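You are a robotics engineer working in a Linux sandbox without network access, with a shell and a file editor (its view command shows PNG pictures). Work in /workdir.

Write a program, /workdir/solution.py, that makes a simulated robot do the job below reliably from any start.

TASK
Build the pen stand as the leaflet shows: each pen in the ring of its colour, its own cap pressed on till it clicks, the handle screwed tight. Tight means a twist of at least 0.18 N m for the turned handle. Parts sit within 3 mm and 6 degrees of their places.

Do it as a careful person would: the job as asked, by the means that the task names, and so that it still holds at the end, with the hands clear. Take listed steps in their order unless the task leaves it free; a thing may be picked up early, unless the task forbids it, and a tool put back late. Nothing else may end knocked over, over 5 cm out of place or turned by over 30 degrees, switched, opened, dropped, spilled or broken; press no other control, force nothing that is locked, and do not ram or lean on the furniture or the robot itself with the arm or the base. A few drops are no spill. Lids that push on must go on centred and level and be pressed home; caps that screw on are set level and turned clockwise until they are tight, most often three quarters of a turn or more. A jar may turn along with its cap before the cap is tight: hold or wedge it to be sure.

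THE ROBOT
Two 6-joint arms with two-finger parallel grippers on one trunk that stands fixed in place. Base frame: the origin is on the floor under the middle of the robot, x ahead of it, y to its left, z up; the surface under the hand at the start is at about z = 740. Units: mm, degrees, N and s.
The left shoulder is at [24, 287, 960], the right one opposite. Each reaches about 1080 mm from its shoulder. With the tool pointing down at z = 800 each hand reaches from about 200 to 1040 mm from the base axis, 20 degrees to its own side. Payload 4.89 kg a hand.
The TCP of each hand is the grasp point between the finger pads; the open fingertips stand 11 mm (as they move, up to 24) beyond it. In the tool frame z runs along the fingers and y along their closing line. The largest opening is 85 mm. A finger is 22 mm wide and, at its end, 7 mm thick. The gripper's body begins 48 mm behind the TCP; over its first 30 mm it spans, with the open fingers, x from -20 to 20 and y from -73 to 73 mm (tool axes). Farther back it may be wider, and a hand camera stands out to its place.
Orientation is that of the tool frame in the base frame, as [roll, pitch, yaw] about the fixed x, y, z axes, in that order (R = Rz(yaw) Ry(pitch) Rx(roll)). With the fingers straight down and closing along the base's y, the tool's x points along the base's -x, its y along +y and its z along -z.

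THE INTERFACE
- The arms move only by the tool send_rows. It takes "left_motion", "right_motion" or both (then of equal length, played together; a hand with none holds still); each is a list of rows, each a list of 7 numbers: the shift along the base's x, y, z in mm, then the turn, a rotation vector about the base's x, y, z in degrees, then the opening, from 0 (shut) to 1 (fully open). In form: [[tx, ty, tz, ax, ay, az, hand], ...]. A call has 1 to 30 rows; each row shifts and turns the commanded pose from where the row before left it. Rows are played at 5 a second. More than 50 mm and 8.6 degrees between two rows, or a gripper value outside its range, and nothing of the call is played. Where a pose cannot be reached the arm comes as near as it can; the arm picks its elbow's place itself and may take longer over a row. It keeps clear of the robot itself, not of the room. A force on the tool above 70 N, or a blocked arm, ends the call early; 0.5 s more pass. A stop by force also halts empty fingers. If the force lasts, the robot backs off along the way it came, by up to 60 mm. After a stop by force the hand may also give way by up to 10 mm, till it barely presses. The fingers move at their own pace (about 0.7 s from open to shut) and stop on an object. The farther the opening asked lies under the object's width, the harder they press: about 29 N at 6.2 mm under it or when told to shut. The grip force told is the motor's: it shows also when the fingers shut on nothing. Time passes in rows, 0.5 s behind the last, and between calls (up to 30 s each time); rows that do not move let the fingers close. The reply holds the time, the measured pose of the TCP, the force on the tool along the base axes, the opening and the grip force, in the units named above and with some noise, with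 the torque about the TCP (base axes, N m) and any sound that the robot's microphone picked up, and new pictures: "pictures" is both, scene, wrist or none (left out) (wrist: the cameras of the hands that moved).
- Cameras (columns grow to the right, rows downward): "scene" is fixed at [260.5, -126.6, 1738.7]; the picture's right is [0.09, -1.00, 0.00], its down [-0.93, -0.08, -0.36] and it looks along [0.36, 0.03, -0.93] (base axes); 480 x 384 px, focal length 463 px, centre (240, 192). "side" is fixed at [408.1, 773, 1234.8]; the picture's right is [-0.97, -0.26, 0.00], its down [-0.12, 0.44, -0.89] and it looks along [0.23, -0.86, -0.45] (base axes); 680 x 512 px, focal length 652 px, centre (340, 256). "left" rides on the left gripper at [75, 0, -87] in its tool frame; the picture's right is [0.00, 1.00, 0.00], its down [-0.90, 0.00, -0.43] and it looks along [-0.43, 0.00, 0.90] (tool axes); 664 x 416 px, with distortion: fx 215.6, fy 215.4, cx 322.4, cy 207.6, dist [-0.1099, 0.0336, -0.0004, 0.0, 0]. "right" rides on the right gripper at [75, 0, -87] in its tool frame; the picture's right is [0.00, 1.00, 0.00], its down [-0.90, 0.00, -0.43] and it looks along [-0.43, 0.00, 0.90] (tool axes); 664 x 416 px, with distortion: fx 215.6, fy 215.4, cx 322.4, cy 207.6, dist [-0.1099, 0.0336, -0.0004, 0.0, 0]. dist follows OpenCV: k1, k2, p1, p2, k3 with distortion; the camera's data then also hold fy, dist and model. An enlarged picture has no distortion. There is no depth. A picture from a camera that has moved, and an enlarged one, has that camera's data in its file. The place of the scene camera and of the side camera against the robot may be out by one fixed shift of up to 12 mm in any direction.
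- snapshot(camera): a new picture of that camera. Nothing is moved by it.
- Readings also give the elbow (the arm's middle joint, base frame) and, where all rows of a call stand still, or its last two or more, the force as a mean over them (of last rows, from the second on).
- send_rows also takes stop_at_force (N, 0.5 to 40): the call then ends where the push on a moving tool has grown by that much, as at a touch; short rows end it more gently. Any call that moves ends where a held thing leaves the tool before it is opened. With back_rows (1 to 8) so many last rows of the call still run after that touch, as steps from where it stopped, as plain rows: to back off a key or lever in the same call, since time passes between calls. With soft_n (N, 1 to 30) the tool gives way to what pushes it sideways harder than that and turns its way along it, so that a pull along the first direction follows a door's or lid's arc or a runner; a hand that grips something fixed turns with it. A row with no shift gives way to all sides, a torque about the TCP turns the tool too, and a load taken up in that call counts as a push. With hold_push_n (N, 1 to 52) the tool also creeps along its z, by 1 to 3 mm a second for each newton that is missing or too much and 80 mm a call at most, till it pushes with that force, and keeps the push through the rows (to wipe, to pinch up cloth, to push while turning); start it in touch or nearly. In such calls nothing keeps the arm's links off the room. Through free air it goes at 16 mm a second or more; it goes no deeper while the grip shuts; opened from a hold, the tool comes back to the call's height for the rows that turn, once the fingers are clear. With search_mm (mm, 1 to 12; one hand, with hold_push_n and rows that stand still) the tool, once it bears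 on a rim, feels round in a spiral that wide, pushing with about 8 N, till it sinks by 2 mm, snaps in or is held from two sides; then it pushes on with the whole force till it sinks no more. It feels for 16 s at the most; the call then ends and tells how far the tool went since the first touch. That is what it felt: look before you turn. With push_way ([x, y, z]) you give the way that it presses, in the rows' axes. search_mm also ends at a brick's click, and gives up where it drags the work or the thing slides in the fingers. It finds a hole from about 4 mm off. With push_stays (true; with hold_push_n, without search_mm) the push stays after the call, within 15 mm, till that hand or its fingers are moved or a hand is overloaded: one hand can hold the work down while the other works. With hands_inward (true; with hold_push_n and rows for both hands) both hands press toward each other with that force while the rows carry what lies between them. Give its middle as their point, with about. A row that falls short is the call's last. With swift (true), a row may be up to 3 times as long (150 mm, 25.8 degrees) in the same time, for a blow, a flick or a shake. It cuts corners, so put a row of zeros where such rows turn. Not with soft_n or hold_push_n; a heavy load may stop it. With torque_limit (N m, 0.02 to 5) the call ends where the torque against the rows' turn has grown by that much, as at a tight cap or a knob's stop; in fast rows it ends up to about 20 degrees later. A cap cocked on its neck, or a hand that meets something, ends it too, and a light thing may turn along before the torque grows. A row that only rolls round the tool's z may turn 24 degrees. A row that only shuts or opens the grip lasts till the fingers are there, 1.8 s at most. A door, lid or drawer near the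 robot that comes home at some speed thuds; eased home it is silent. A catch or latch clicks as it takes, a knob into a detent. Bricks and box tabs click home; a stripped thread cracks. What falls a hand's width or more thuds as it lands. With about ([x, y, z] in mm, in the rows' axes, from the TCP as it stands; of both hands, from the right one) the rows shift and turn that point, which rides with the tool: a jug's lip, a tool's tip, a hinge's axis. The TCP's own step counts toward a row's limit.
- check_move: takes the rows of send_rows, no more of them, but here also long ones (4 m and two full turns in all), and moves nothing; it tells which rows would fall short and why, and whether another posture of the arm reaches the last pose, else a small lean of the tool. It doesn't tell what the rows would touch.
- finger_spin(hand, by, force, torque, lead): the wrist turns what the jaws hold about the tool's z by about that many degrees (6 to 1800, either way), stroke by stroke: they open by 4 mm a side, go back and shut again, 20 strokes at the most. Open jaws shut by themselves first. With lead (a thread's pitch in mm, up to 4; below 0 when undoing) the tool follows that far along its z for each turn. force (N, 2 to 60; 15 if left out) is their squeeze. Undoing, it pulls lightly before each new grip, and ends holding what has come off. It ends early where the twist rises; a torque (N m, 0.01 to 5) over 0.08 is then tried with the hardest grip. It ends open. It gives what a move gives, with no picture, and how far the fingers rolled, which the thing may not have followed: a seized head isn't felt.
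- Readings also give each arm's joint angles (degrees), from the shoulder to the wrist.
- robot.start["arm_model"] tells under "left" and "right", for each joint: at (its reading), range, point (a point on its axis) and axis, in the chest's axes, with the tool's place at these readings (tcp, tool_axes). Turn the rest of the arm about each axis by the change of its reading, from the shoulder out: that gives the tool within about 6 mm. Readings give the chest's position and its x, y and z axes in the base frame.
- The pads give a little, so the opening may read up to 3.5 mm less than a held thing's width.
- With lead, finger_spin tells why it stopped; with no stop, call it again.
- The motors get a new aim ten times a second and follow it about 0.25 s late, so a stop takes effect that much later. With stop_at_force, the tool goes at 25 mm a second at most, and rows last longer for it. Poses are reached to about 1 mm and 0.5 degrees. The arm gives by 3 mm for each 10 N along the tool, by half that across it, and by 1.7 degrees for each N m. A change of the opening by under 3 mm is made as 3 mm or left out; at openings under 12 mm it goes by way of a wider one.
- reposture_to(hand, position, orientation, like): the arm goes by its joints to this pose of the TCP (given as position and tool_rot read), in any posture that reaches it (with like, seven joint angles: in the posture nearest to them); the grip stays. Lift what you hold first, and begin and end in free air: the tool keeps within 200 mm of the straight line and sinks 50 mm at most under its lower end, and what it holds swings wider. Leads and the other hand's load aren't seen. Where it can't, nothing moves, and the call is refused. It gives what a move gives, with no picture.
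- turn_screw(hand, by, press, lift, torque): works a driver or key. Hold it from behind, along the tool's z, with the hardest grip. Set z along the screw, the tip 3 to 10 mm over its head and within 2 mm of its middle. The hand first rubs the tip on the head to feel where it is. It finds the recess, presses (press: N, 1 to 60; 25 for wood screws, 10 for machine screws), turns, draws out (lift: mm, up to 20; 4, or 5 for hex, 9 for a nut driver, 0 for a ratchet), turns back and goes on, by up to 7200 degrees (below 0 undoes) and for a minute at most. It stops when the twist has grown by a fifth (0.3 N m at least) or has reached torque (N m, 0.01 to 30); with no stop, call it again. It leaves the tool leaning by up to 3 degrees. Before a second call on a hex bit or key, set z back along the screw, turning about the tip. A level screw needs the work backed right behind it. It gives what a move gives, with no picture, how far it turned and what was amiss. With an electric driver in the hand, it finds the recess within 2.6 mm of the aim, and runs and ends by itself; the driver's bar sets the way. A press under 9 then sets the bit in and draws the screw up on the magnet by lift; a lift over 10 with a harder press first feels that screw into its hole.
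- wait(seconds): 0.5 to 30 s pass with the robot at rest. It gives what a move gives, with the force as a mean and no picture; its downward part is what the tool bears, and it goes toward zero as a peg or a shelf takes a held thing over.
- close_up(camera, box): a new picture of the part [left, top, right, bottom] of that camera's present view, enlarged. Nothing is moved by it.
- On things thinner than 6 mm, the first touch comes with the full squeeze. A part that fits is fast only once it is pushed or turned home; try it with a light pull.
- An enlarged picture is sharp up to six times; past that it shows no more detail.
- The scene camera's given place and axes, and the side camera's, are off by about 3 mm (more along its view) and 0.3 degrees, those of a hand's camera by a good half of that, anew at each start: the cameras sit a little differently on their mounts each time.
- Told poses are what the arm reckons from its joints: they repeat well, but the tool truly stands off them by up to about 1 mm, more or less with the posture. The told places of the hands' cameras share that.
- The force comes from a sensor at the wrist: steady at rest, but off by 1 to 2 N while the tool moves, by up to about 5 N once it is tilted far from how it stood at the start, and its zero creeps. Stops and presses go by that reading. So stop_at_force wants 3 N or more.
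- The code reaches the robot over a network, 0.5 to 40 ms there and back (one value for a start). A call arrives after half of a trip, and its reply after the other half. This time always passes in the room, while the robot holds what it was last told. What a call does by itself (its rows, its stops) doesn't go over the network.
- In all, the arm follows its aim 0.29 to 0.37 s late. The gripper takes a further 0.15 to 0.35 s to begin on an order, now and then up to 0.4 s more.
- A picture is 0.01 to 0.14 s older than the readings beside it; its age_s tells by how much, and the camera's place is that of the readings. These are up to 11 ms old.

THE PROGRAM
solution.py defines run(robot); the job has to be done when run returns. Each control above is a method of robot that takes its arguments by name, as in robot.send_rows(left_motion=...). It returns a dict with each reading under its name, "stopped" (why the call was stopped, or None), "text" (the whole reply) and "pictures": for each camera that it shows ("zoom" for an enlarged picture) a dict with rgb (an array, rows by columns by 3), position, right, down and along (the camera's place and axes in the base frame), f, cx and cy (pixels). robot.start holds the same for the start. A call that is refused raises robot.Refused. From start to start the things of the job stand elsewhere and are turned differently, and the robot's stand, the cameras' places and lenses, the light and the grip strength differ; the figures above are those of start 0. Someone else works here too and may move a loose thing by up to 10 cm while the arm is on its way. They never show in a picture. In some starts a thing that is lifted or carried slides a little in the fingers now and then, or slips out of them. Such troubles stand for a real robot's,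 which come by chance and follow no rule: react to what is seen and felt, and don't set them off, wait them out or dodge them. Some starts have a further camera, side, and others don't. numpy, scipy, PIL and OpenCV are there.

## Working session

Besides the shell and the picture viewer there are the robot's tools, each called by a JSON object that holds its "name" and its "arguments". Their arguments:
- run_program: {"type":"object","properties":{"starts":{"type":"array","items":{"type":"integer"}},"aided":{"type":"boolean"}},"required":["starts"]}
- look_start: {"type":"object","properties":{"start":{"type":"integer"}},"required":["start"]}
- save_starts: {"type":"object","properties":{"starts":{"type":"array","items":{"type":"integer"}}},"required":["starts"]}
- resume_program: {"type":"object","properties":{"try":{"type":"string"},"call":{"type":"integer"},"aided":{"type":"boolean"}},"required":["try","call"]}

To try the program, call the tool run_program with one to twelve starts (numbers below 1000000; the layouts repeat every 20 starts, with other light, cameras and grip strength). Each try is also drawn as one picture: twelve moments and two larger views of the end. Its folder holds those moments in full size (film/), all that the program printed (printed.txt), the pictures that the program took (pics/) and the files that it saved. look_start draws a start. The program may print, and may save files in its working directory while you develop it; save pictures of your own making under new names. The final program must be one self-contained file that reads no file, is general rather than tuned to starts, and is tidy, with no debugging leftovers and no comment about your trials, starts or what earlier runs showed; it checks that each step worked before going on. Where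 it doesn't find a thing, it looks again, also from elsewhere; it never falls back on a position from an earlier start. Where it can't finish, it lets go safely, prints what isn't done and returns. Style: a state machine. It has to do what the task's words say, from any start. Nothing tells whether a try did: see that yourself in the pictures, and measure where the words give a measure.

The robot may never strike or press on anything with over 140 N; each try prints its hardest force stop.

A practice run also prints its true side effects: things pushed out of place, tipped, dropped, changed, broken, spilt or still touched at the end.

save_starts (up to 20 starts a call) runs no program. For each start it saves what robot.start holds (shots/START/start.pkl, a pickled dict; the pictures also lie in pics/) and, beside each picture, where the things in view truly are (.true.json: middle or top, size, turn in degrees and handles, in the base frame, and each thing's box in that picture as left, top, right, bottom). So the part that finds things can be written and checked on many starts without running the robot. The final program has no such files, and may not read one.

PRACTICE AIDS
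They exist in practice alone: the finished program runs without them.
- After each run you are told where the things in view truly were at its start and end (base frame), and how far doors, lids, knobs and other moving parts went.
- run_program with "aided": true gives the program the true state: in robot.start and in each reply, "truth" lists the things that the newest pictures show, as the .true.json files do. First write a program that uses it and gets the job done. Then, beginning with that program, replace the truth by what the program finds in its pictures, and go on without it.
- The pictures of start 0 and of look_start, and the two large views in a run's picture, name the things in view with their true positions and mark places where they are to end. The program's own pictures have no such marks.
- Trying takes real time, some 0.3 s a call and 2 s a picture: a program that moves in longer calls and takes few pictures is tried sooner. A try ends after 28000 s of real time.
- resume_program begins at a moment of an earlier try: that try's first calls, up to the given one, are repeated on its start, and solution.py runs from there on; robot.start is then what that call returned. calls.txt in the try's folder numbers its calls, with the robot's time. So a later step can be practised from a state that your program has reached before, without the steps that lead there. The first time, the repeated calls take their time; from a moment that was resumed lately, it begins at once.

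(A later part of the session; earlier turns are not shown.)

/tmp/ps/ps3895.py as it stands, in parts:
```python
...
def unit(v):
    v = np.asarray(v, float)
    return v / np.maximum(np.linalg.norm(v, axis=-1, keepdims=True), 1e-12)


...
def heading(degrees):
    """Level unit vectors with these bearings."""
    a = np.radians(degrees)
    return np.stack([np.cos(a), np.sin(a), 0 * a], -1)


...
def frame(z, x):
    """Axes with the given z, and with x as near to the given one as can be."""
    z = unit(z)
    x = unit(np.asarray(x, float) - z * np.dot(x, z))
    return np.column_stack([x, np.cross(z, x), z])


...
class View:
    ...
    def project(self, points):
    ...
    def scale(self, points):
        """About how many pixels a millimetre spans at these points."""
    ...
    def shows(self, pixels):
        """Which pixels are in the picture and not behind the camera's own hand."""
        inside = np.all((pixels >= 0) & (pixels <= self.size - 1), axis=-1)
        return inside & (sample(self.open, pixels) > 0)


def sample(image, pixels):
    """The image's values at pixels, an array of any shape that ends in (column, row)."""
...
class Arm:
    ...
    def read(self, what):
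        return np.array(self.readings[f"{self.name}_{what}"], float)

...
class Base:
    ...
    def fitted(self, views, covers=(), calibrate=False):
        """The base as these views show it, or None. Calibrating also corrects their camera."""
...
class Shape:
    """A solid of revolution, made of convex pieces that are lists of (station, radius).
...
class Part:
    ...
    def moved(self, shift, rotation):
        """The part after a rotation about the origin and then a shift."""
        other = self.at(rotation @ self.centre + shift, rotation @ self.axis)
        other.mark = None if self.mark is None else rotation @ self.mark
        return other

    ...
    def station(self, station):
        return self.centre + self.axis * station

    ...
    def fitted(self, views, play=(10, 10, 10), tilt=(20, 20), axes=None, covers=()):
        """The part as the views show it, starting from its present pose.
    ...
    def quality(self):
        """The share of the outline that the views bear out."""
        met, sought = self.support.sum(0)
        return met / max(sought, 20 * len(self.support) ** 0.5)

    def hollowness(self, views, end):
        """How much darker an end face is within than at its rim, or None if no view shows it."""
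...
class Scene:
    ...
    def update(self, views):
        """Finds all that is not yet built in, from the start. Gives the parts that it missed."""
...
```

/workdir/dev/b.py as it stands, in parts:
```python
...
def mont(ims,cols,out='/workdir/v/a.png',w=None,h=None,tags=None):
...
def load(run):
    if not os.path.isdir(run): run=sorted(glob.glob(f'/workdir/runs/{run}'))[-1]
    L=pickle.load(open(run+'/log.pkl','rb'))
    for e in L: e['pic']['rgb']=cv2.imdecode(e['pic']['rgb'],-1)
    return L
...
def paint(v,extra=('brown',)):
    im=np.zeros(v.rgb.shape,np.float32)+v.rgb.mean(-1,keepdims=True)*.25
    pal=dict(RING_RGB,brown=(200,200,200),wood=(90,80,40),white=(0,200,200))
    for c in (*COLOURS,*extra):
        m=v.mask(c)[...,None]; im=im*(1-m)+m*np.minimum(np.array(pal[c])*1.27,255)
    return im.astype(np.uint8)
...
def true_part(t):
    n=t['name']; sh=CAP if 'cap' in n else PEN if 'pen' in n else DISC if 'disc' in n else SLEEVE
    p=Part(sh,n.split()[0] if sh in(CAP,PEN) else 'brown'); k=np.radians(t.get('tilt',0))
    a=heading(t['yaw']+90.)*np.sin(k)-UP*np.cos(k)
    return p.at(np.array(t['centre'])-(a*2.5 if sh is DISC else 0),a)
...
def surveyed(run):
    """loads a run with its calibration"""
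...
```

{"name": "run_program", "arguments": {"starts": [1,3,4,5,6,7,8,9], "aided": true}}

```text
start 1: the program ran to its end; ended at 1233 s after 648 calls; force stops 0; side effects: none; picture: runs/021_start1/film.png
truly, at the start (base frame, mm): wooden sleeve middle [532.0, -162.0, 751.0], turned 95.0 degrees; clear guide disc middle [749.0, 355.0, 761.0], turned -122.0 degrees; red paint pen middle [595.0, 189.0, 812.0], turned -90.0 degrees; orange paint pen middle [775.0, 165.0, 812.0], turned -90.0 degrees; yellow paint pen middle [595.0, 330.0, 812.0], turned -90.0 degrees; green paint pen middle [720.0, 165.0, 812.0], turned -90.0 degrees; blue paint pen middle [595.0, 236.0, 812.0], turned -90.0 degrees; purple paint pen middle [595.0, 142.0, 812.0], turned -90.0 degrees; pink paint pen middle [595.0, 283.0, 812.0], turned -90.0 degrees; red pen cap middle [751.0, -308.0, 759.0], turned -174.0 degrees; orange pen cap middle [644.0, -99.0, 759.0], turned 35.0 degrees; yellow pen cap middle [717.0, -111.0, 759.0], turned -23.0 degrees; green pen cap middle [526.0, -294.0, 748.0], turned -39.0 degrees; blue pen cap middle [752.0, 57.0, 759.0], turned -49.0 degrees; purple pen cap middle [680.0, -215.0, 759.0], turned -36.0 degrees; pink pen cap middle [716.0, -216.0, 759.0], turned 134.0 degrees
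truly, at the end (base frame, mm): wooden sleeve middle [650.0, 30.0, 795.0], turned 180.0 degrees; clear guide disc middle [651.0, 30.0, 825.0], turned -141.0 degrees; red paint pen middle [601.0, 30.0, 824.0], turned -30.0 degrees; orange paint pen middle [619.0, -9.0, 824.0], turned -120.0 degrees; yellow paint pen middle [662.0, -19.0, 824.0], turned -29.0 degrees; green paint pen middle [696.0, 8.0, 824.0], turned -80.0 degrees; blue paint pen middle [696.0, 52.0, 824.0], turned -90.0 degrees; purple paint pen middle [662.0, 79.0, 824.0], turned -100.0 degrees; pink paint pen middle [619.0, 70.0, 824.0], turned -61.0 degrees; red pen cap middle [601.0, 30.0, 872.0], turned -179.0 degrees; orange pen cap middle [619.0, -9.0, 872.0], turned -180.0 degrees; yellow pen cap middle [662.0, -19.0, 872.0], turned 166.0 degrees; green pen cap middle [696.0, 8.0, 872.0], turned -179.0 degrees; blue pen cap middle [696.0, 52.0, 872.0], turned 1.0 degrees; purple pen cap middle [662.0, 79.0, 872.0], turned -179.0 degrees; pink pen cap middle [619.0, 70.0, 872.0], turned 172.0 degrees
the sleeve is in its place
the disc is in its place
the red pen is in its place
the orange pen is in its place
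the yellow pen is in its place
the green pen is in its place
the blue pen is in its place
the purple pen is in its place
the pink pen is in its place
the red cap is in its place
the orange cap is in its place
the yellow cap is in its place
the green cap is in its place
the purple cap is in its place
the pink cap is in its place
inspect: the left arm cannot reach [829.  16. 934.]
the blue cap is in its place
the handle is in its place
the pen stand is built

start 3: the program ran to its end; ended at 1119 s after 594 calls; force stops 0; side effects: none; picture: runs/021_start3/film.png
truly, at the start (base frame, mm): wooden sleeve middle [655.0, -177.0, 771.0], turned -119.0 degrees; clear guide disc middle [652.0, 374.0, 761.0], turned 160.0 degrees; red paint pen middle [495.0, 239.0, 812.0], turned -90.0 degrees; orange paint pen middle [675.0, 215.0, 812.0], turned -90.0 degrees; yellow paint pen middle [495.0, 380.0, 812.0], turned -90.0 degrees; green paint pen middle [620.0, 215.0, 812.0], turned -90.0 degrees; blue paint pen middle [495.0, 286.0, 812.0], turned -90.0 degrees; purple paint pen middle [495.0, 192.0, 812.0], turned -90.0 degrees; pink paint pen middle [495.0, 333.0, 812.0], turned -90.0 degrees; red pen cap middle [446.0, -144.0, 756.0], turned -100.0 degrees; orange pen cap middle [568.0, -248.0, 759.0], turned -168.0 degrees; yellow pen cap middle [700.0, -183.0, 759.0], turned -96.0 degrees; green pen cap middle [439.0, -249.0, 755.0], turned 81.0 degrees; blue pen cap middle [728.0, -159.0, 748.0], turned 4.0 degrees; purple pen cap middle [662.0, -107.0, 759.0], turned 12.0 degrees; pink pen cap middle [477.0, -59.0, 759.0], turned 161.0 degrees
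truly, at the end (base frame, mm): wooden sleeve middle [551.0, 80.0, 795.0], turned -104.0 degrees; clear guide disc middle [550.0, 80.0, 825.0], turned 168.0 degrees; red paint pen middle [501.0, 79.0, 824.0], turned -29.0 degrees; orange paint pen middle [520.0, 40.0, 824.0], turned -119.0 degrees; yellow paint pen middle [562.0, 32.0, 824.0], turned -29.0 degrees; green paint pen middle [596.0, 59.0, 824.0], turned -79.0 degrees; blue paint pen middle [595.0, 102.0, 824.0], turned -89.0 degrees; purple paint pen middle [561.0, 129.0, 824.0], turned -99.0 degrees; pink paint pen middle [519.0, 118.0, 824.0], turned -59.0 degrees; red pen cap middle [501.0, 79.0, 872.0], turned 177.0 degrees; orange pen cap middle [520.0, 40.0, 872.0], turned -179.0 degrees; yellow pen cap middle [562.0, 32.0, 872.0], turned 179.0 degrees; green pen cap middle [596.0, 59.0, 872.0], turned -166.0 degrees; blue pen cap middle [595.0, 102.0, 872.0], turned -72.0 degrees; purple pen cap middle [561.0, 129.0, 872.0], turned -179.0 degrees; pink pen cap middle [519.0, 118.0, 872.0], turned -177.0 degrees
the sleeve is in its place
the disc is in its place
the red pen is in its place
the orange pen is in its place
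the yellow pen is in its place
the green pen is in its place
the blue pen is in its place
the purple pen is in its place
the pink pen is in its place
the red cap is in its place
the orange cap is in its place
the yellow cap is in its place
the green cap is in its place
the blue cap is in its place
the purple cap is in its place
the pink cap is in its place
the handle is in its place
the pen stand is built

start 4: the program ran to its end; ended at 820 s after 474 calls; force stops 0; side effects: none; picture: runs/021_start4/film.png
truly, at the start (base frame, mm): wooden sleeve middle [659.0, 89.0, 771.0], turned 85.0 degrees; clear guide disc middle [665.0, 379.0, 761.0], turned 1.0 degrees; red paint pen middle [495.0, 239.0, 812.0], turned -90.0 degrees; orange paint pen middle [675.0, 215.0, 812.0], turned -90.0 degrees; yellow paint pen middle [495.0, 380.0, 812.0], turned -90.0 degrees; green paint pen middle [620.0, 215.0, 812.0], turned -90.0 degrees; blue paint pen middle [495.0, 286.0, 812.0], turned -90.0 degrees; purple paint pen middle [495.0, 192.0, 812.0], turned -90.0 degrees; pink paint pen middle [495.0, 333.0, 812.0], turned -90.0 degrees; red pen cap middle [465.0, -184.0, 759.0], turned -160.0 degrees; orange pen cap middle [674.0, -240.0, 759.0], turned 12.0 degrees; yellow pen cap middle [611.0, -32.0, 759.0], turned 9.0 degrees; green pen cap middle [465.0, -270.0, 756.0], turned -158.0 degrees; blue pen cap middle [637.0, -227.0, 759.0], turned -14.0 degrees; purple pen cap middle [658.0, -77.0, 759.0], turned -30.0 degrees; pink pen cap middle [435.0, -146.0, 748.0], turned 175.0 degrees
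truly, at the end (base frame, mm): wooden sleeve middle [550.0, 80.0, 795.0], turned 84.0 degrees; clear guide disc middle [550.0, 80.0, 825.0], turned 13.0 degrees; red paint pen middle [500.0, 81.0, 824.0], turned -30.0 degrees; orange paint pen middle [518.0, 41.0, 824.0], turned -140.0 degrees; yellow paint pen middle [562.0, 32.0, 824.0], turned -30.0 degrees; green paint pen middle [595.0, 58.0, 824.0], turned -90.0 degrees; blue paint pen middle [551.0, 189.0, 812.0], turned -61.0 degrees; purple paint pen middle [561.0, 129.0, 824.0], turned -90.0 degrees; pink paint pen middle [519.0, 119.0, 824.0], turned -60.0 degrees; red pen cap middle [465.0, -184.0, 759.0], turned -160.0 degrees; orange pen cap middle [674.0, -240.0, 759.0], turned 12.0 degrees; yellow pen cap middle [611.0, -32.0, 759.0], turned 9.0 degrees; green pen cap middle [465.0, -270.0, 756.0], turned -158.0 degrees; blue pen cap middle [637.0, -227.0, 759.0], turned -14.0 degrees; purple pen cap middle [658.0, -77.0, 759.0], turned -30.0 degrees; pink pen cap middle [421.0, -130.0, 748.0], turned 175.0 degrees
the sleeve is in its place
the disc is in its place
the red pen is in its place
the orange pen is in its place
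the yellow pen is in its place
the green pen is in its place
insert: the left arm was stopped: stopped in row 7 (left hand): the held thing left the tool; the commanded pose is now the measured one
the purple pen is in its place
the pink pen is in its place
choose: the blue pen is nowhere to be seen
choose: the blue pen is nowhere to be seen
choose: the blue pen is nowhere to be seen
choose: the blue pen is nowhere to be seen
choose: the blue pen is nowhere to be seen
not done: blue pen, red cap, orange cap, yellow cap, green cap, blue cap, purple cap, pink cap, handle

start 5: the program ran to its end; ended at 1102 s after 598 calls; force stops 0; side effects: none; picture: runs/021_start5/film.png
truly, at the start (base frame, mm): wooden sleeve middle [689.0, 253.0, 771.0], turned -37.0 degrees; clear guide disc middle [782.0, 384.0, 761.0], turned -81.0 degrees; red paint pen middle [595.0, 239.0, 812.0], turned -90.0 degrees; orange paint pen middle [775.0, 215.0, 812.0], turned -90.0 degrees; yellow paint pen middle [595.0, 380.0, 812.0], turned -90.0 degrees; green paint pen middle [720.0, 215.0, 812.0], turned -90.0 degrees; blue paint pen middle [595.0, 286.0, 812.0], turned -90.0 degrees; purple paint pen middle [595.0, 192.0, 812.0], turned -90.0 degrees; pink paint pen middle [595.0, 333.0, 812.0], turned -90.0 degrees; red pen cap middle [542.0, 56.0, 755.0], turned 61.0 degrees; orange pen cap middle [757.0, 46.0, 759.0], turned 54.0 degrees; yellow pen cap middle [725.0, -19.0, 759.0], turned 80.0 degrees; green pen cap middle [502.0, -283.0, 748.0], turned 45.0 degrees; blue pen cap middle [606.0, -63.0, 759.0], turned -89.0 degrees; purple pen cap middle [732.0, -214.0, 759.0], turned 177.0 degrees; pink pen cap middle [818.0, -181.0, 748.0], turned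 -178.0 degrees
truly, at the end (base frame, mm): wooden sleeve middle [649.0, 81.0, 795.0], turned 8.0 degrees; clear guide disc middle [649.0, 80.0, 825.0], turned -90.0 degrees; red paint pen middle [599.0, 80.0, 824.0], turned -30.0 degrees; orange paint pen middle [618.0, 40.0, 824.0], turned -120.0 degrees; yellow paint pen middle [661.0, 31.0, 824.0], turned -29.0 degrees; green paint pen middle [695.0, 59.0, 824.0], turned -80.0 degrees; blue paint pen middle [694.0, 102.0, 824.0], turned -89.0 degrees; purple paint pen middle [660.0, 130.0, 824.0], turned -99.0 degrees; pink paint pen middle [618.0, 119.0, 824.0], turned -60.0 degrees; red pen cap middle [599.0, 80.0, 872.0], turned -169.0 degrees; orange pen cap middle [618.0, 40.0, 872.0], turned -172.0 degrees; yellow pen cap middle [661.0, 31.0, 872.0], turned 179.0 degrees; green pen cap middle [695.0, 59.0, 872.0], turned 180.0 degrees; blue pen cap middle [694.0, 102.0, 872.0], turned 178.0 degrees; purple pen cap middle [660.0, 130.0, 872.0], turned 180.0 degrees; pink pen cap middle [618.0, 119.0, 872.0], turned -179.0 degrees
the sleeve is in its place
the disc is in its place
the red pen is in its place
the orange pen is in its place
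the yellow pen is in its place
the green pen is in its place
the blue pen is in its place
the purple pen is in its place
the pink pen is in its place
the red cap is in its place
the orange cap is in its place
the yellow cap is in its place
the green cap is in its place
the blue cap is in its place
the purple cap is in its place
the pink cap is in its place
the handle is in its place
the pen stand is built

start 6: the program ran to its end; ended at 1192 s after 688 calls; force stops 0; side effects: none; picture: runs/021_start6/film.png
truly, at the start (base frame, mm): wooden sleeve middle [475.0, -288.0, 771.0], turned -175.0 degrees; clear guide disc middle [707.0, 244.0, 761.0], turned -150.0 degrees; red paint pen middle [495.0, 89.0, 812.0], turned -90.0 degrees; orange paint pen middle [675.0, 65.0, 812.0], turned -90.0 degrees; yellow paint pen middle [495.0, 230.0, 812.0], turned -90.0 degrees; green paint pen middle [620.0, 65.0, 812.0], turned -90.0 degrees; blue paint pen middle [495.0, 136.0, 812.0], turned -90.0 degrees; purple paint pen middle [495.0, 42.0, 812.0], turned -90.0 degrees; pink paint pen middle [495.0, 183.0, 812.0], turned -90.0 degrees; red pen cap middle [656.0, -161.0, 759.0], turned 134.0 degrees; orange pen cap middle [613.0, -169.0, 759.0], turned -73.0 degrees; yellow pen cap middle [600.0, -337.0, 759.0], turned -36.0 degrees; green pen cap middle [434.0, -438.0, 748.0], turned -46.0 degrees; blue pen cap middle [664.0, -205.0, 759.0], turned 87.0 degrees; purple pen cap middle [680.0, -315.0, 759.0], turned 46.0 degrees; pink pen cap middle [540.0, -249.0, 759.0], turned 19.0 degrees
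truly, at the end (base frame, mm): wooden sleeve middle [550.0, -69.0, 795.0], turned 176.0 degrees; clear guide disc middle [549.0, -69.0, 825.0], turned -145.0 degrees; red paint pen middle [500.0, -66.0, 824.0], turned -33.0 degrees; orange paint pen middle [516.0, -106.0, 824.0], turned -123.0 degrees; yellow paint pen middle [558.0, -119.0, 824.0], turned -33.0 degrees; green paint pen middle [593.0, -94.0, 824.0], turned -83.0 degrees; blue paint pen middle [596.0, -50.0, 824.0], turned -92.0 degrees; purple paint pen middle [563.0, -21.0, 824.0], turned -103.0 degrees; pink paint pen middle [521.0, -28.0, 824.0], turned -52.0 degrees; red pen cap middle [500.0, -66.0, 872.0], turned 177.0 degrees; orange pen cap middle [516.0, -106.0, 872.0], turned 177.0 degrees; yellow pen cap middle [558.0, -119.0, 872.0], turned 178.0 degrees; green pen cap middle [593.0, -94.0, 872.0], turned 177.0 degrees; blue pen cap middle [596.0, -50.0, 872.0], turned 177.0 degrees; purple pen cap middle [563.0, -21.0, 872.0], turned 176.0 degrees; pink pen cap middle [521.0, -28.0, 872.0], turned 176.0 degrees
the sleeve is in its place
the disc is in its place
the red pen is in its place
the orange pen is in its place
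the yellow pen is in its place
the green pen is in its place
the blue pen is in its place
the purple pen is in its place
the pink pen is in its place
the red cap is in its place
the orange cap is in its place
the yellow cap is in its place
the green cap is in its place
the blue cap is in its place
the purple cap is in its place
inspect: the pink cap is not where it was seen
inspect: the pink cap is not where it was seen
the pink cap is in its place
the handle is in its place
the pen stand is built

start 7: the program ran to its end; ended at 1087 s after 575 calls; force stops 0; side effects: none; picture: runs/021_start7/film.png
truly, at the start (base frame, mm): wooden sleeve middle [712.0, 129.0, 771.0], turned -25.0 degrees; clear guide disc middle [654.0, 333.0, 761.0], turned 98.0 degrees; red paint pen middle [545.0, 239.0, 812.0], turned -90.0 degrees; orange paint pen middle [725.0, 215.0, 812.0], turned -90.0 degrees; yellow paint pen middle [545.0, 380.0, 812.0], turned -90.0 degrees; green paint pen middle [670.0, 215.0, 812.0], turned -90.0 degrees; blue paint pen middle [545.0, 286.0, 812.0], turned -90.0 degrees; purple paint pen middle [545.0, 192.0, 812.0], turned -90.0 degrees; pink paint pen middle [545.0, 333.0, 812.0], turned -90.0 degrees; red pen cap middle [648.0, -26.0, 759.0], turned 134.0 degrees; orange pen cap middle [694.0, -35.0, 759.0], turned 104.0 degrees; yellow pen cap middle [712.0, -91.0, 759.0], turned 81.0 degrees; green pen cap middle [507.0, -225.0, 759.0], turned 29.0 degrees; blue pen cap middle [724.0, -204.0, 759.0], turned -23.0 degrees; purple pen cap middle [669.0, -255.0, 759.0], turned 113.0 degrees; pink pen cap middle [590.0, 196.0, 759.0], turned 71.0 degrees
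truly, at the end (base frame, mm): wooden sleeve middle [600.0, 81.0, 795.0], turned -25.0 degrees; clear guide disc middle [600.0, 80.0, 825.0], turned 116.0 degrees; red paint pen middle [550.0, 79.0, 824.0], turned -29.0 degrees; orange paint pen middle [569.0, 41.0, 824.0], turned -120.0 degrees; yellow paint pen middle [612.0, 31.0, 824.0], turned -29.0 degrees; green paint pen middle [646.0, 59.0, 824.0], turned -79.0 degrees; blue paint pen middle [645.0, 102.0, 824.0], turned -90.0 degrees; purple paint pen middle [611.0, 129.0, 824.0], turned -99.0 degrees; pink paint pen middle [569.0, 119.0, 824.0], turned -60.0 degrees; red pen cap middle [550.0, 79.0, 872.0], turned -178.0 degrees; orange pen cap middle [569.0, 41.0, 872.0], turned 151.0 degrees; yellow pen cap middle [612.0, 31.0, 872.0], turned 179.0 degrees; green pen cap middle [646.0, 59.0, 872.0], turned 178.0 degrees; blue pen cap middle [645.0, 102.0, 872.0], turned 152.0 degrees; purple pen cap middle [611.0, 129.0, 872.0], turned 180.0 degrees; pink pen cap middle [569.0, 119.0, 872.0], turned 8.0 degrees
the sleeve is in its place
the disc is in its place
the red pen is in its place
the orange pen is in its place
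the yellow pen is in its place
the green pen is in its place
the blue pen is in its place
the purple pen is in its place
the pink pen is in its place
the red cap is in its place
the orange cap is in its place
the yellow cap is in its place
the green cap is in its place
the blue cap is in its place
the purple cap is in its place
the pink cap is in its place
the handle is in its place
the pen stand is built

start 8: the program ran to its end; ended at 1316 s after 706 calls; force stops 0; side effects: none; picture: runs/021_start8/film.png
truly, at the start (base frame, mm): wooden sleeve middle [694.0, -331.0, 771.0], turned 84.0 degrees; clear guide disc middle [673.0, 288.0, 761.0], turned 106.0 degrees; red paint pen middle [545.0, 139.0, 812.0], turned -90.0 degrees; orange paint pen middle [725.0, 115.0, 812.0], turned -90.0 degrees; yellow paint pen middle [545.0, 280.0, 812.0], turned -90.0 degrees; green paint pen middle [670.0, 115.0, 812.0], turned -90.0 degrees; blue paint pen middle [545.0, 186.0, 812.0], turned -90.0 degrees; purple paint pen middle [545.0, 92.0, 812.0], turned -90.0 degrees; pink paint pen middle [545.0, 233.0, 812.0], turned -90.0 degrees; red pen cap middle [671.0, -189.0, 759.0], turned -102.0 degrees; orange pen cap middle [714.0, -168.0, 759.0], turned 64.0 degrees; yellow pen cap middle [672.0, -273.0, 759.0], turned 7.0 degrees; green pen cap middle [486.0, -383.0, 748.0], turned -113.0 degrees; blue pen cap middle [578.0, -248.0, 759.0], turned 164.0 degrees; purple pen cap middle [580.0, -143.0, 759.0], turned -83.0 degrees; pink pen cap middle [703.0, 53.0, 759.0], turned 45.0 degrees
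truly, at the end (base frame, mm): wooden sleeve middle [600.0, -21.0, 795.0], turned 84.0 degrees; clear guide disc middle [600.0, -22.0, 825.0], turned 116.0 degrees; red paint pen middle [550.0, -23.0, 824.0], turned -31.0 degrees; orange paint pen middle [569.0, -62.0, 824.0], turned -119.0 degrees; yellow paint pen middle [612.0, -71.0, 824.0], turned -36.0 degrees; green paint pen middle [646.0, -44.0, 824.0], turned -80.0 degrees; blue paint pen middle [646.0, 0.0, 824.0], turned -90.0 degrees; purple paint pen middle [611.0, 27.0, 824.0], turned -100.0 degrees; pink paint pen middle [569.0, 17.0, 824.0], turned -61.0 degrees; red pen cap middle [550.0, -23.0, 872.0], turned -178.0 degrees; orange pen cap middle [569.0, -62.0, 872.0], turned 168.0 degrees; yellow pen cap middle [612.0, -71.0, 872.0], turned 178.0 degrees; green pen cap middle [646.0, -44.0, 872.0], turned -179.0 degrees; blue pen cap middle [646.0, 0.0, 872.0], turned -179.0 degrees; purple pen cap middle [611.0, 27.0, 872.0], turned -167.0 degrees; pink pen cap middle [569.0, 17.0, 872.0], turned 11.0 degrees
pick: the fingers span 17.7 mm, not the sleeve
the sleeve is in its place
the disc is in its place
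the red pen is in its place
the orange pen is in its place
insert: the yellow pen is blocked 8 mm above its seat
the yellow pen is in its place
the green pen is in its place
the blue pen is in its place
the purple pen is in its place
the pink pen is in its place
the red cap is in its place
the orange cap is in its place
the yellow cap is in its place
the green cap is in its place
the blue cap is in its place
the purple cap is in its place
the pink cap is in its place
the handle is in its place
the pen stand is built

start 9: the program ran to its end; ended at 1041 s after 556 calls; force stops 0; side effects: none; picture: runs/021_start9/film.png
truly, at the start (base frame, mm): wooden sleeve middle [700.0, -90.0, 771.0], turned -174.0 degrees; clear guide disc middle [675.0, 361.0, 761.0], turned 142.0 degrees; red paint pen middle [545.0, 189.0, 812.0], turned -90.0 degrees; orange paint pen middle [725.0, 165.0, 812.0], turned -90.0 degrees; yellow paint pen middle [545.0, 330.0, 812.0], turned -90.0 degrees; green paint pen middle [670.0, 165.0, 812.0], turned -90.0 degrees; blue paint pen middle [545.0, 236.0, 812.0], turned -90.0 degrees; purple paint pen middle [545.0, 142.0, 812.0], turned -90.0 degrees; pink paint pen middle [545.0, 283.0, 812.0], turned -90.0 degrees; red pen cap middle [648.0, -291.0, 759.0], turned -32.0 degrees; orange pen cap middle [703.0, 40.0, 759.0], turned 99.0 degrees; yellow pen cap middle [567.0, -191.0, 759.0], turned 10.0 degrees; green pen cap middle [513.0, -243.0, 759.0], turned -109.0 degrees; blue pen cap middle [661.0, -160.0, 759.0], turned -149.0 degrees; purple pen cap middle [583.0, -295.0, 759.0], turned -96.0 degrees; pink pen cap middle [555.0, -82.0, 759.0], turned 25.0 degrees
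truly, at the end (base frame, mm): wooden sleeve middle [600.0, 30.0, 795.0], turned -177.0 degrees; clear guide disc middle [600.0, 30.0, 825.0], turned 167.0 degrees; red paint pen middle [551.0, 30.0, 824.0], turned -31.0 degrees; orange paint pen middle [568.0, -8.0, 824.0], turned -121.0 degrees; yellow paint pen middle [611.0, -19.0, 824.0], turned -31.0 degrees; green paint pen middle [644.0, 7.0, 824.0], turned -81.0 degrees; blue paint pen middle [646.0, 51.0, 824.0], turned -91.0 degrees; purple paint pen middle [612.0, 78.0, 824.0], turned -101.0 degrees; pink paint pen middle [570.0, 69.0, 824.0], turned -61.0 degrees; red pen cap middle [551.0, 30.0, 872.0], turned 179.0 degrees; orange pen cap middle [568.0, -8.0, 872.0], turned -1.0 degrees; yellow pen cap middle [611.0, -19.0, 872.0], turned -178.0 degrees; green pen cap middle [644.0, 7.0, 872.0], turned -179.0 degrees; blue pen cap middle [646.0, 51.0, 872.0], turned 177.0 degrees; purple pen cap middle [612.0, 78.0, 872.0], turned 180.0 degrees; pink pen cap middle [570.0, 69.0, 872.0], turned 178.0 degrees
the sleeve is in its place
the disc is in its place
the red pen is in its place
the orange pen is in its place
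the yellow pen is in its place
the green pen is in its place
the blue pen is in its place
the purple pen is in its place
the pink pen is in its place
the red cap is in its place
the orange cap is in its place
the yellow cap is in its place
the green cap is in its place
the blue cap is in its place
the purple cap is in its place
the pink cap is in its place
the handle is in its place
the pen stand is built
```

```bash
cd /workdir && cat > dev/odd.py <<'E'
import sys,glob,re,json
for d in sorted(sum((glob.glob('/workdir/runs/'+g) for g in sys.argv[1:]),[])):
    print('==',d.split('/')[-1]); head=''; shown=None; feels=[]
    def out(t):
        global shown
        print((head.split(' r')[0].rsplit(' t',1)[0] if 0 else ' '.join(head.split()[:-2])) if shown is not head else '   ..','|',t[:170]); shown=head
    big=lambda t,k,lim:any(max(map(abs,json.loads(m)))>lim for m in re.findall(k+r' (\[[^\]]*\])',t))
    lines=open(d+'/dev.txt').read().split('\n')
    for i,t in enumerate(lines):
        if not t: continue
        if t[0]!=' ':
            head=t
            if 'Traceback' in t: print('\n'.join(lines[i:])); break
            continue
        t=t.strip(); w=t.split()
        if w[0]=='feel':
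            z=json.loads(w[2])[2]
            if w[1]=='False': continue
            feels.append(z-8 if head.startswith('insert') else z)
            if not lines[i+1].startswith('  feel'):
                if len(feels)>1 or head.startswith('insert') and not -1<feels[0]<4 or head.startswith(('pick','hand')): out('feel '+' '.join('%.1f'%f for f in feels))
                feels=[]
        elif w[0]=='study':
            if w[1]=='False' or big(t,'err',2.5): out(t)
        elif w[0]=='shift':
            if w[1]=='None' or big(t,'shift',2) or float(w[3])>5: out(t)
        elif w[0]=='load':
            if w[1]=='False' or float(w[2][1:])<.55 or big(t,' d',3) or big(t,'after err',2.6) or int(w[5][:-3])>4: out(t)
        elif w[0]=='HEARD':
            if not(w[1]=='snap' and head.startswith('press')): out(t)
        elif w[0]=='mark':
            if abs(float(w[1]))>1.2 or float(w[3])<4: out(t)
        elif w[0]=='update':
            if t!='update missing |': out(t)
        elif w[0]=='in_place':
            if w[1]=='False' or head.startswith('survey'): out(t)
        elif w[0]=='spin' or 'rose to the torque' in t or w[0]=='STOP' and 'TROUBLE' in lines[i+1]: pass
        else: out(t)
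E
python dev/odd.py '021*'
```

```text
== 021_start1
survey #29 | update missing | sleeve:err [1.3,-1.9,4.5] 11deg
hand_over sleeve #58 | load True q0.65 d [-5.6,0.8,-0.9] 3deg before err [0.3,-1.1,-0.6] 89deg after err [-0.5,2.2,3.9] 87deg
insert sleeve #68 | load True q0.85 d [0.4,0.2,3.7] 2deg before err [-0.2,-0.4,4.7] 2deg after err [-0.6,-0.2,1.0] 2deg
verify green pen #220 | in_place False green pen err [-1.4,0.4,-0.3] 0deg
insert blue pen #237 | feel 14.2 14.6 12.6 2.6
verify blue pen #255 | in_place False blue pen err [-0.5,-0.4,-0.3] 0deg
verify purple pen #282 | in_place False purple pen err [-1.2,-0.1,-0.3] 0deg
verify pink pen #308 | in_place False pink pen err [-1.5,-0.7,-0.3] 0deg
verify green cap #453 | in_place False green cap err [-1.7,0.8,-0.8] 0deg
inspect blue cap #547 | TROUBLE the left arm cannot reach [829.  16. 934.]
verify blue cap #602 | in_place False blue cap err [-1.8,-0.1,-0.8] 0deg
insert handle #629 | feel 4.4
== 021_start3
verify green pen #196 | in_place False green pen err [0.3,0.6,-0.3] 0deg
verify blue pen #222 | in_place False blue pen err [0.3,1.1,-0.3] 0deg
verify purple pen #248 | in_place False purple pen err [-0.5,-0.1,-0.3] 0deg
verify pink pen #274 | in_place False pink pen err [-0.1,-0.9,-0.3] 0deg
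inspect red cap #281 | study False 2 err [-0.1,-0.9,1.4] 178deg  hollow [-9.0,-9.0]
hand_over orange cap #329 | load True q0.94 d [2.8,-0.0,-2.0] 0deg before err [-0.1,-0.4,-0.4] 0deg after err [-0.1,0.2,2.9] 0deg  hollow [-9.0,-0.1]
inspect green cap #389 | study False 2 err [-0.4,-0.2,0.5] 1deg  hollow [-9.0,-9.0]
verify green cap #423 | in_place False green cap err [-0.5,1.3,-0.8] 0deg
pick blue cap #436 | shift [0.3,-0.2,0.0] cost 6.8 open 22.2 tilt 0
verify pink cap #534 | in_place False pink cap err [-1.8,0.7,-0.8] 0deg
pick handle #546 | shift [-1.0,-2.2,-0.0] cost 0.4 open 27.4 tilt 0
insert handle #564 | feel 7.0
screw handle #571 | REACH out of reach, approached as far as the arm can: row 15 (row 15: joint 6 at its end (1 is at the shoulder); short by 0.0 mm and 9.0 degrees)
final_check handle #580 | in_place False purple cap err [-1.1,0.1,-0.8] 0deg
   .. | in_place False pink cap err [-1.1,0.6,-0.8] 0deg
== 021_start4
insert red pen #120 | load True q0.88 d [-1.6,0.2,-2.1] 2deg before err [-1.1,0.4,0.7] 1deg after err [0.5,0.6,2.9] 3deg
verify green pen #197 | in_place False green pen err [0.6,0.7,0.3] 0deg
insert blue pen #214 | TROUBLE the left arm was stopped: stopped in row 7 (left hand): the held thing left the tool; the commanded pose is now the measured one
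survey #220 | update missing blue pen |
   .. | update missing blue pen |
verify purple pen #278 | in_place False purple pen err [0.6,0.1,0.3] 0deg
verify pink pen #304 | in_place False pink pen err [0.1,0.5,0.3] 0deg
   .. | TROUBLE the blue pen is nowhere to be seen
survey #314 | update missing blue pen |
   .. | update missing blue pen |
   .. | TROUBLE the blue pen is nowhere to be seen
survey #354 | update missing blue pen |
   .. | update missing blue pen |
   .. | TROUBLE the blue pen is nowhere to be seen
survey #394 | update missing blue pen |
   .. | update missing blue pen |
   .. | TROUBLE the blue pen is nowhere to be seen
survey #434 | update missing blue pen |
   .. | update missing blue pen |
   .. | TROUBLE the blue pen is nowhere to be seen
== 021_start5
verify green pen #198 | in_place False green pen err [-0.1,-0.4,0.2] 0deg
verify blue pen #224 | in_place False blue pen err [0.1,1.3,0.2] 0deg
verify purple pen #250 | in_place False purple pen err [0.3,-0.8,0.2] 0deg
verify pink pen #276 | in_place False pink pen err [-0.2,-0.4,0.2] 0deg
inspect red cap #283 | study False 2 err [-0.4,-0.1,1.8] 4deg  hollow [-9.0,-9.0]
   .. | study False 3 err [-0.3,-0.4,1.4] 4deg  hollow [-9.0,-9.0]
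inspect orange cap #326 | study False 2 err [-0.4,0.6,0.8] 177deg  hollow [-9.0,-9.0]
   .. | study False 3 err [-0.5,0.8,0.8] 176deg  hollow [-9.0,-9.0]
hand_over orange cap #341 | load True q0.80 d [0.6,0.3,0.3] 5deg before err [-0.5,-0.5,-0.1] 6deg after err [-0.2,0.1,0.1] 4deg  hollow [-9.0,-0.1]
verify green cap #436 | in_place False green cap err [-0.6,0.2,-0.3] 0deg
pick pink cap #520 | shift None cost 0.3 open 29.2 tilt 0
hand_over handle #568 | load True q0.79 d [2.4,0.1,-3.9] 1deg before  after
insert handle #579 | feel 4.7
== 021_start6
insert sleeve #58 | load True q0.88 d [0.4,-0.1,4.0] 1deg before err [0.3,0.0,5.2] 1deg after err [-0.1,-0.1,1.3] 1deg
   .. | feel -2.5
insert disc #81 | feel 18.3 18.9 18.8 17.1 2.2
verify disc #102 | mark 4.4 clar 12.2
insert red pen #147 | feel 55.9 56.2 56.0 55.8 55.7 55.8 13.8 1.9
insert green pen #236 | feel 11.2 1.4
verify green pen #248 | in_place False green pen err [0.7,0.8,0.6] 0deg
verify blue pen #274 | in_place False blue pen err [0.5,-0.3,0.6] 0deg
insert purple pen #291 | feel 13.5 1.4
verify purple pen #303 | in_place False purple pen err [1.0,0.0,0.6] 0deg
verify pink pen #329 | in_place False pink pen err [0.4,0.8,0.6] 0deg
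verify green cap #474 | in_place False green cap err [-0.3,1.4,0.1] 0deg
inspect pink cap #551 | study False 2 err [0.9,0.1,1.2] 1deg  hollow [2.4,-0.6]
   .. | study False 3 err [0.9,0.1,1.2] 1deg  hollow [2.4,0.3]
   .. | study False 4 err [1.0,0.0,1.2] 1deg  hollow [2.4,0.3]
   .. | TROUBLE the pink cap is not where it was seen
inspect pink cap #583 | study False 2 err [0.6,0.7,1.2] 1deg  hollow [2.1,-0.6]
   .. | study False 3 err [1.0,0.1,1.2] 1deg  hollow [2.4,0.3]
   .. | study False 4 err [1.0,0.1,1.2] 1deg  hollow [2.4,0.3]
   .. | TROUBLE the pink cap is not where it was seen
== 021_start7
insert red pen #122 | load True q0.86 d [-0.2,-0.1,-1.4] 0deg before err [-0.5,-0.4,1.4] 0deg after err [-0.3,-0.5,2.8] 0deg
insert green pen #190 | load True q0.94 d [-0.3,-0.4,-1.2] 0deg before err [0.1,0.1,1.5] 0deg after err [0.4,-0.2,2.7] 0deg
verify green pen #199 | in_place False green pen err [-0.3,0.2,0.8] 0deg
verify blue pen #225 | in_place False blue pen err [-0.1,0.4,0.8] 0deg
verify purple pen #251 | in_place False purple pen err [-0.2,-0.5,0.8] 0deg
verify pink pen #277 | in_place False pink pen err [-1.4,-0.6,0.8] 0deg
verify green cap #422 | in_place False green cap err [-0.6,0.0,0.3] 0deg
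insert handle #556 | load True q0.95 d [0.3,-0.1,-3.6] 0deg before  after
   .. | feel 4.5
== 021_start8
survey #29 | update missing | sleeve:err [-22.5,141.1,-12.4] 89deg
inspect orange cap SHIFT #63 | study False 2 err [-0.2,-0.1,0.6] 0deg  hollow [4.5,-9.0]
inspect sleeve #104 | study True 2 err [-20.5,140.9,-14.0] 90deg
pick sleeve #108 | shift [-2.0,0.1,-0.0] cost 7.0 open 35.6 tilt 0
   .. | TROUBLE the fingers span 17.7 mm, not the sleeve
insert yellow pen #234 | load True q0.86 d [-0.5,-0.1,-6.0] 1deg before err [-0.9,-0.6,1.2] 1deg after err [-0.4,-0.8,7.2] 2deg
   .. | feel 6.9 7.2 7.1 6.9 7.1 7.0 7.2 7.3 7.5 7.5 7.4 7.2 7.3 7.7 7.5 7.5
   .. | TROUBLE the yellow pen is blocked 8 mm above its seat
insert yellow pen #287 | load True q0.91 d [0.9,0.1,4.4] 2deg before err [1.3,0.1,6.7] 2deg after err [0.5,0.2,2.3] 3deg
verify green pen #319 | in_place False green pen err [-0.4,0.2,-0.0] 0deg
verify blue pen #345 | in_place False blue pen err [-0.3,-0.4,-0.0] 0deg
verify purple pen #372 | in_place False purple pen err [0.8,-1.3,-0.0] 0deg
verify pink pen #398 | in_place False pink pen err [0.0,-1.4,-0.0] 0deg
inspect orange cap #440 | study False 2 err [-0.6,-0.6,0.6] 0deg  hollow [4.4,-9.0]
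verify green cap #546 | in_place False green cap err [-0.2,-0.0,-0.5] 0deg
pick blue cap #558 | shift [0.3,1.2,0.0] cost 5.7 open 22.2 tilt 0
pick handle #665 | shift [1.2,-2.3,-0.0] cost 1.6 open 27.4 tilt 0
hand_over handle #671 | load True q0.78 d [0.6,0.6,-3.1] 1deg before  after
insert handle #681 | feel 11.6 11.2 4.4
== 021_start9
verify green pen #180 | in_place False green pen err [1.0,0.1,-0.5] 0deg
verify blue pen #206 | in_place False blue pen err [0.2,-0.6,-0.5] 0deg
verify purple pen #233 | in_place False purple pen err [0.2,-0.5,-0.5] 0deg
verify pink pen #259 | in_place False pink pen err [0.4,0.7,-0.5] 0deg
verify green cap #403 | in_place False green cap err [0.6,-0.3,-1.0] 0deg
insert handle #537 | feel 5.0
```

```bash
cd /workdir/dev && cat > capset.py <<'E'
from b import *
import b
Shape.__reduce__=lambda s:s.name.upper()
out=[]
for run in sorted(sum((glob.glob('/workdir/runs/'+g) for g in sys.argv[1:]),[])):
    L,sc,S,st=surveyed(run)
    for f in glob.glob(run+'/states/*_pick.pkl')+glob.glob(run+'/states/*_insert.pkl'):
        j,name=pickle.load(open(f,'rb')); n=int(os.path.basename(f).split('_')[0])
        if j.part.shape is not CAP: continue
        tag=('inspect ' if name=='pick' else 'hand_over ')+str(j.part)
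        es=[e for e in L if e['tag']==tag and n-14<e['n']<=n]
        if not es: continue
        if name=='pick': p=j.part
        else:
            k=max(int(os.path.basename(g).split('_')[0]) for g in glob.glob(run+'/states/*_hand_over.pkl') if int(os.path.basename(g).split('_')[0])<n)
            j,_=pickle.load(open(run+f'/states/{k}_hand_over.pkl','rb')); p=j.arm.load.moved(*es[0]['pose'][j.arm.name])
            p=p.fitted([e['v'] for e in es],(5,5,5),(8,8))
        for e in es:
            v=e['v']
            for end in (1,-1):
                c=unit(v.place-p.station(end*20.2))@p.axis*end
                if c<.15: continue
                q=p.fitted([v],(.5,.5,.5),(1,1)); face=q.station(end*20.2); near,side,_=frame(q.axis,v.place-face).T
                g=np.arange(-48,49)/4; P=face+g[None,:,None]*side-g[:,None,None]*near
                out.append(dict(im=sample(v.rgb,v.project(P)),end=end,cos=c,q=q.quality(),tag=f'{S} {name[0]} {p.colour[:3]}',n=n,h=p.hollowness([v],end),scale=float(v.scale(face))))
pickle.dump(out,open('/workdir/dev/caps.pkl','wb')); print(len(out))
E
python capset.py '021*' && cat > t6.py <<'E'
from b import *
D=pickle.load(open('caps.pkl','rb'))
M=sorted([d for d in D if d['end']==1],key=lambda d:-9 if d['h'] is None else d['h'])
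C=sorted([d for d in D if d['end']==-1],key=lambda d:-9 if d['h'] is None else -d['h'])
print(len(M),len(C))
sel=M[:42]+C[:28]
mont([d['im'] for d in sel],14,w=110,tags=['%s %.2f'%('--' if d['h'] is None else '%.2f'%d['h'],d['cos']) for d in sel])
E
python t6.py
```

```text
222
85 137
```

View /workdir/v/a.png

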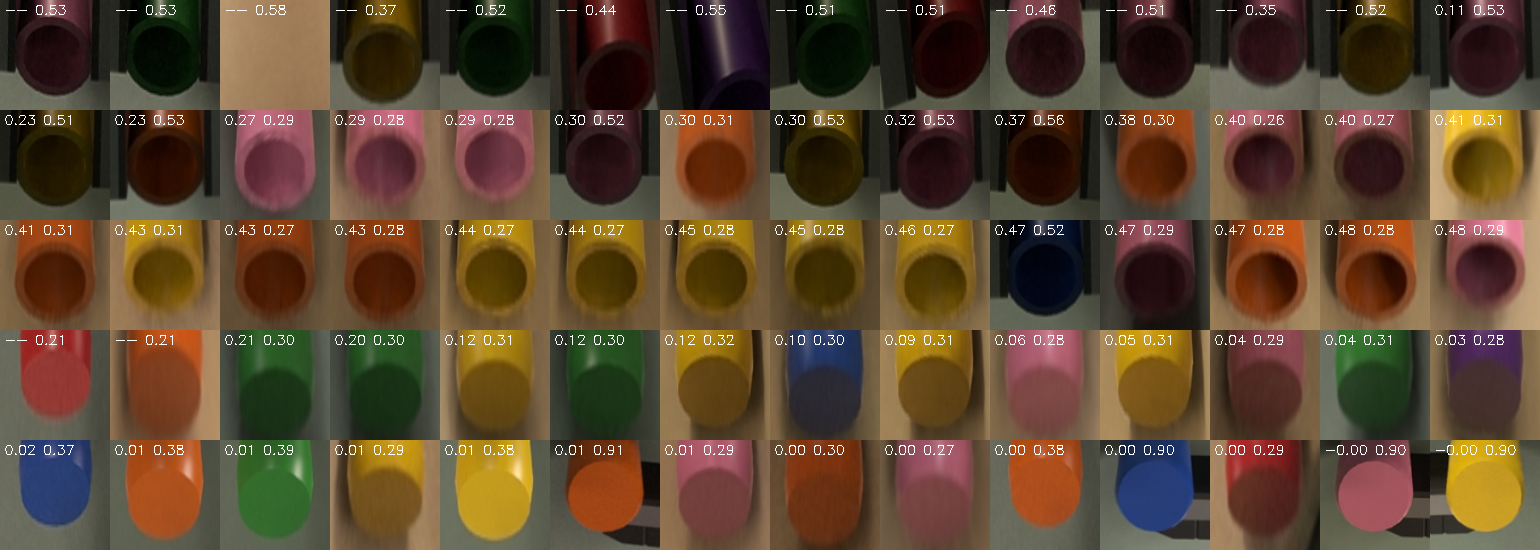

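```bash
cd /workdir/dev && cat > t6.py <<'E'
from b import *
D=[d for d in pickle.load(open('caps.pkl','rb')) if d['q']>.5 and d['cos']>.2]
def smp(im,r,bs,dx=0,dy=0):
    P=r*heading(bs)[...,:2]+[dx,dy]; return np.log(np.median(sample(im,48+4*P*[1,-1]).reshape(-1,3),0)+8)
def f1(d,r=7.2,ri=4.5,span=20):
    im=cv2.GaussianBlur(np.float32(d['im']),(0,0),.7); ins=smp(im,ri,np.arange(0,360,15.))
    return min(np.max(smp(im,r,b+np.arange(-span,span+1,5.))-ins) for b in(0,180))
def f2(d,r=7.2,ri=5.3,span=20):
    im=cv2.GaussianBlur(np.float32(d['im']),(0,0),.7)
    return min(np.max(smp(im,r,b+np.arange(-span,span+1,5.))-smp(im,ri,b+np.arange(-span,span+1,5.))) for b in(0,180))
def f3(d,r=7.2,ri=5.,span=20):
    im=cv2.GaussianBlur(np.float32(d['im']),(0,0),.7)
    return min(np.mean(smp(im,r,b+np.arange(-span,span+1,5.))-smp(im,ri,b+np.arange(-span,span+1,5.))) for b in(0,180))
for name,f in [(f'{g.__name__} {r} {ri}',lambda d,g=g,r=r,ri=ri:g(d,r,ri)) for g in(f1,f2,f3) for r in(7.0,7.3,7.6) for ri in (4.,5.5)]:
    m=np.sort([f(d) for d in D if d['end']==1 and ' p ' in d['tag']]); c=np.sort([f(d) for d in D if d['end']==-1])[::-1]
    print(name,'mouth',m[:5],'closed',c[:5])
E
python t6.py
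```

```text
f1 7.0 4.0 mouth [0.09 0.14 0.27 0.32 0.36] closed [0.15 0.11 0.07 0.06 0.04]
f1 7.0 5.5 mouth [-0.03  0.24  0.25  0.29  0.3 ] closed [0.13 0.08 0.04 0.03 0.03]
f1 7.3 4.0 mouth [0.36 0.38 0.39 0.6  0.63] closed [0.18 0.18 0.18 0.14 0.12]
f1 7.3 5.5 mouth [0.29 0.35 0.41 0.42 0.48] closed [0.17 0.14 0.14 0.11 0.11]
f1 7.6 4.0 mouth [0.36 0.4  0.43 0.64 0.66] closed [0.49 0.38 0.38 0.29 0.29]
f1 7.6 5.5 mouth [0.29 0.36 0.45 0.49 0.57] closed [0.47 0.38 0.37 0.28 0.27]
f2 7.0 4.0 mouth [0.29 0.31 0.4  0.42 0.42] closed [0.19 0.11 0.06 0.06 0.05]
f2 7.0 5.5 mouth [0.15 0.3  0.32 0.36 0.42] closed [0.13 0.12 0.07 0.04 0.04]
f2 7.3 4.0 mouth [0.3  0.33 0.45 0.5  0.55] closed [0.21 0.19 0.14 0.14 0.12]
f2 7.3 5.5 mouth [0.16 0.31 0.34 0.41 0.51] closed [0.18 0.15 0.14 0.13 0.13]
f2 7.6 4.0 mouth [0.31 0.34 0.48 0.52 0.56] closed [0.5  0.38 0.38 0.27 0.24]
f2 7.6 5.5 mouth [0.16 0.32 0.35 0.44 0.53] closed [0.49 0.4  0.37 0.35 0.26]
f3 7.0 4.0 mouth [0.2  0.23 0.24 0.25 0.28] closed [0.17 0.04 0.04 0.03 0.03]
f3 7.0 5.5 mouth [0.11 0.24 0.25 0.25 0.25] closed [0.12 0.02 0.01 0.01 0.01]
f3 7.3 4.0 mouth [0.26 0.26 0.32 0.36 0.37] closed [0.2  0.13 0.07 0.06 0.05]
f3 7.3 5.5 mouth [0.12 0.26 0.27 0.29 0.33] closed [0.14 0.12 0.07 0.06 0.06]
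f3 7.6 4.0 mouth [0.26 0.27 0.35 0.36 0.38] closed [0.21 0.17 0.16 0.14 0.13]
f3 7.6 5.5 mouth [0.12 0.26 0.28 0.31 0.33] closed [0.2  0.19 0.16 0.15 0.13]
```

```bash
cd /workdir/dev && cat > t7.py <<'E'
from b import *
def crops(vs,p,half=45):
    o=[]
    for v in vs:
        u=v.project(p.centre)
        if v.shows(u):
            x,y=np.int32(np.clip(u,half,v.size-half)); sl=np.s_[y-half:y+half,x-half:x+half]; o+=[v.rgb[sl],paint(v)[sl]]
    return o
L,sc,S,st=surveyed('021_start8'); es=[e for e in L if e['tag'].startswith('survey')][:10]; vs=[e['v'] for e in es]
T={str(true_part(t)):true_part(t) for t in es[-1]['truth'].values()}
ims=crops(vs,T['sleeve'],55)[:10]; ims+=[ims[0]*0]*(-len(ims)%10)
sc.update(vs); p=sc.steps[0][0]; print(p.centre,T['sleeve'].centre,sc.steps[4][0].centre,sc.steps[4][0].axis)
ims+=crops(vs,p,55)[:10]; ims+=[ims[0]*0]*(-len(ims)%10)
L,sc,S,st=surveyed('021_start4'); es=[e for e in L if e['tag'].startswith('survey') and 220<e['n']<243]; vs=[e['v'] for e in es]
T={str(true_part(t)):true_part(t) for t in es[-1]['truth'].values()}
ims+=crops(vs,T['blue pen'],70)
mont(ims,10,w=160)
E
python t7.py
```

```text
[ 671.47 -189.9   758.63] [ 694. -331.  771.] [ 497.37 -153.66  757.82] [-0.36  0.91 -0.2 ]
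```

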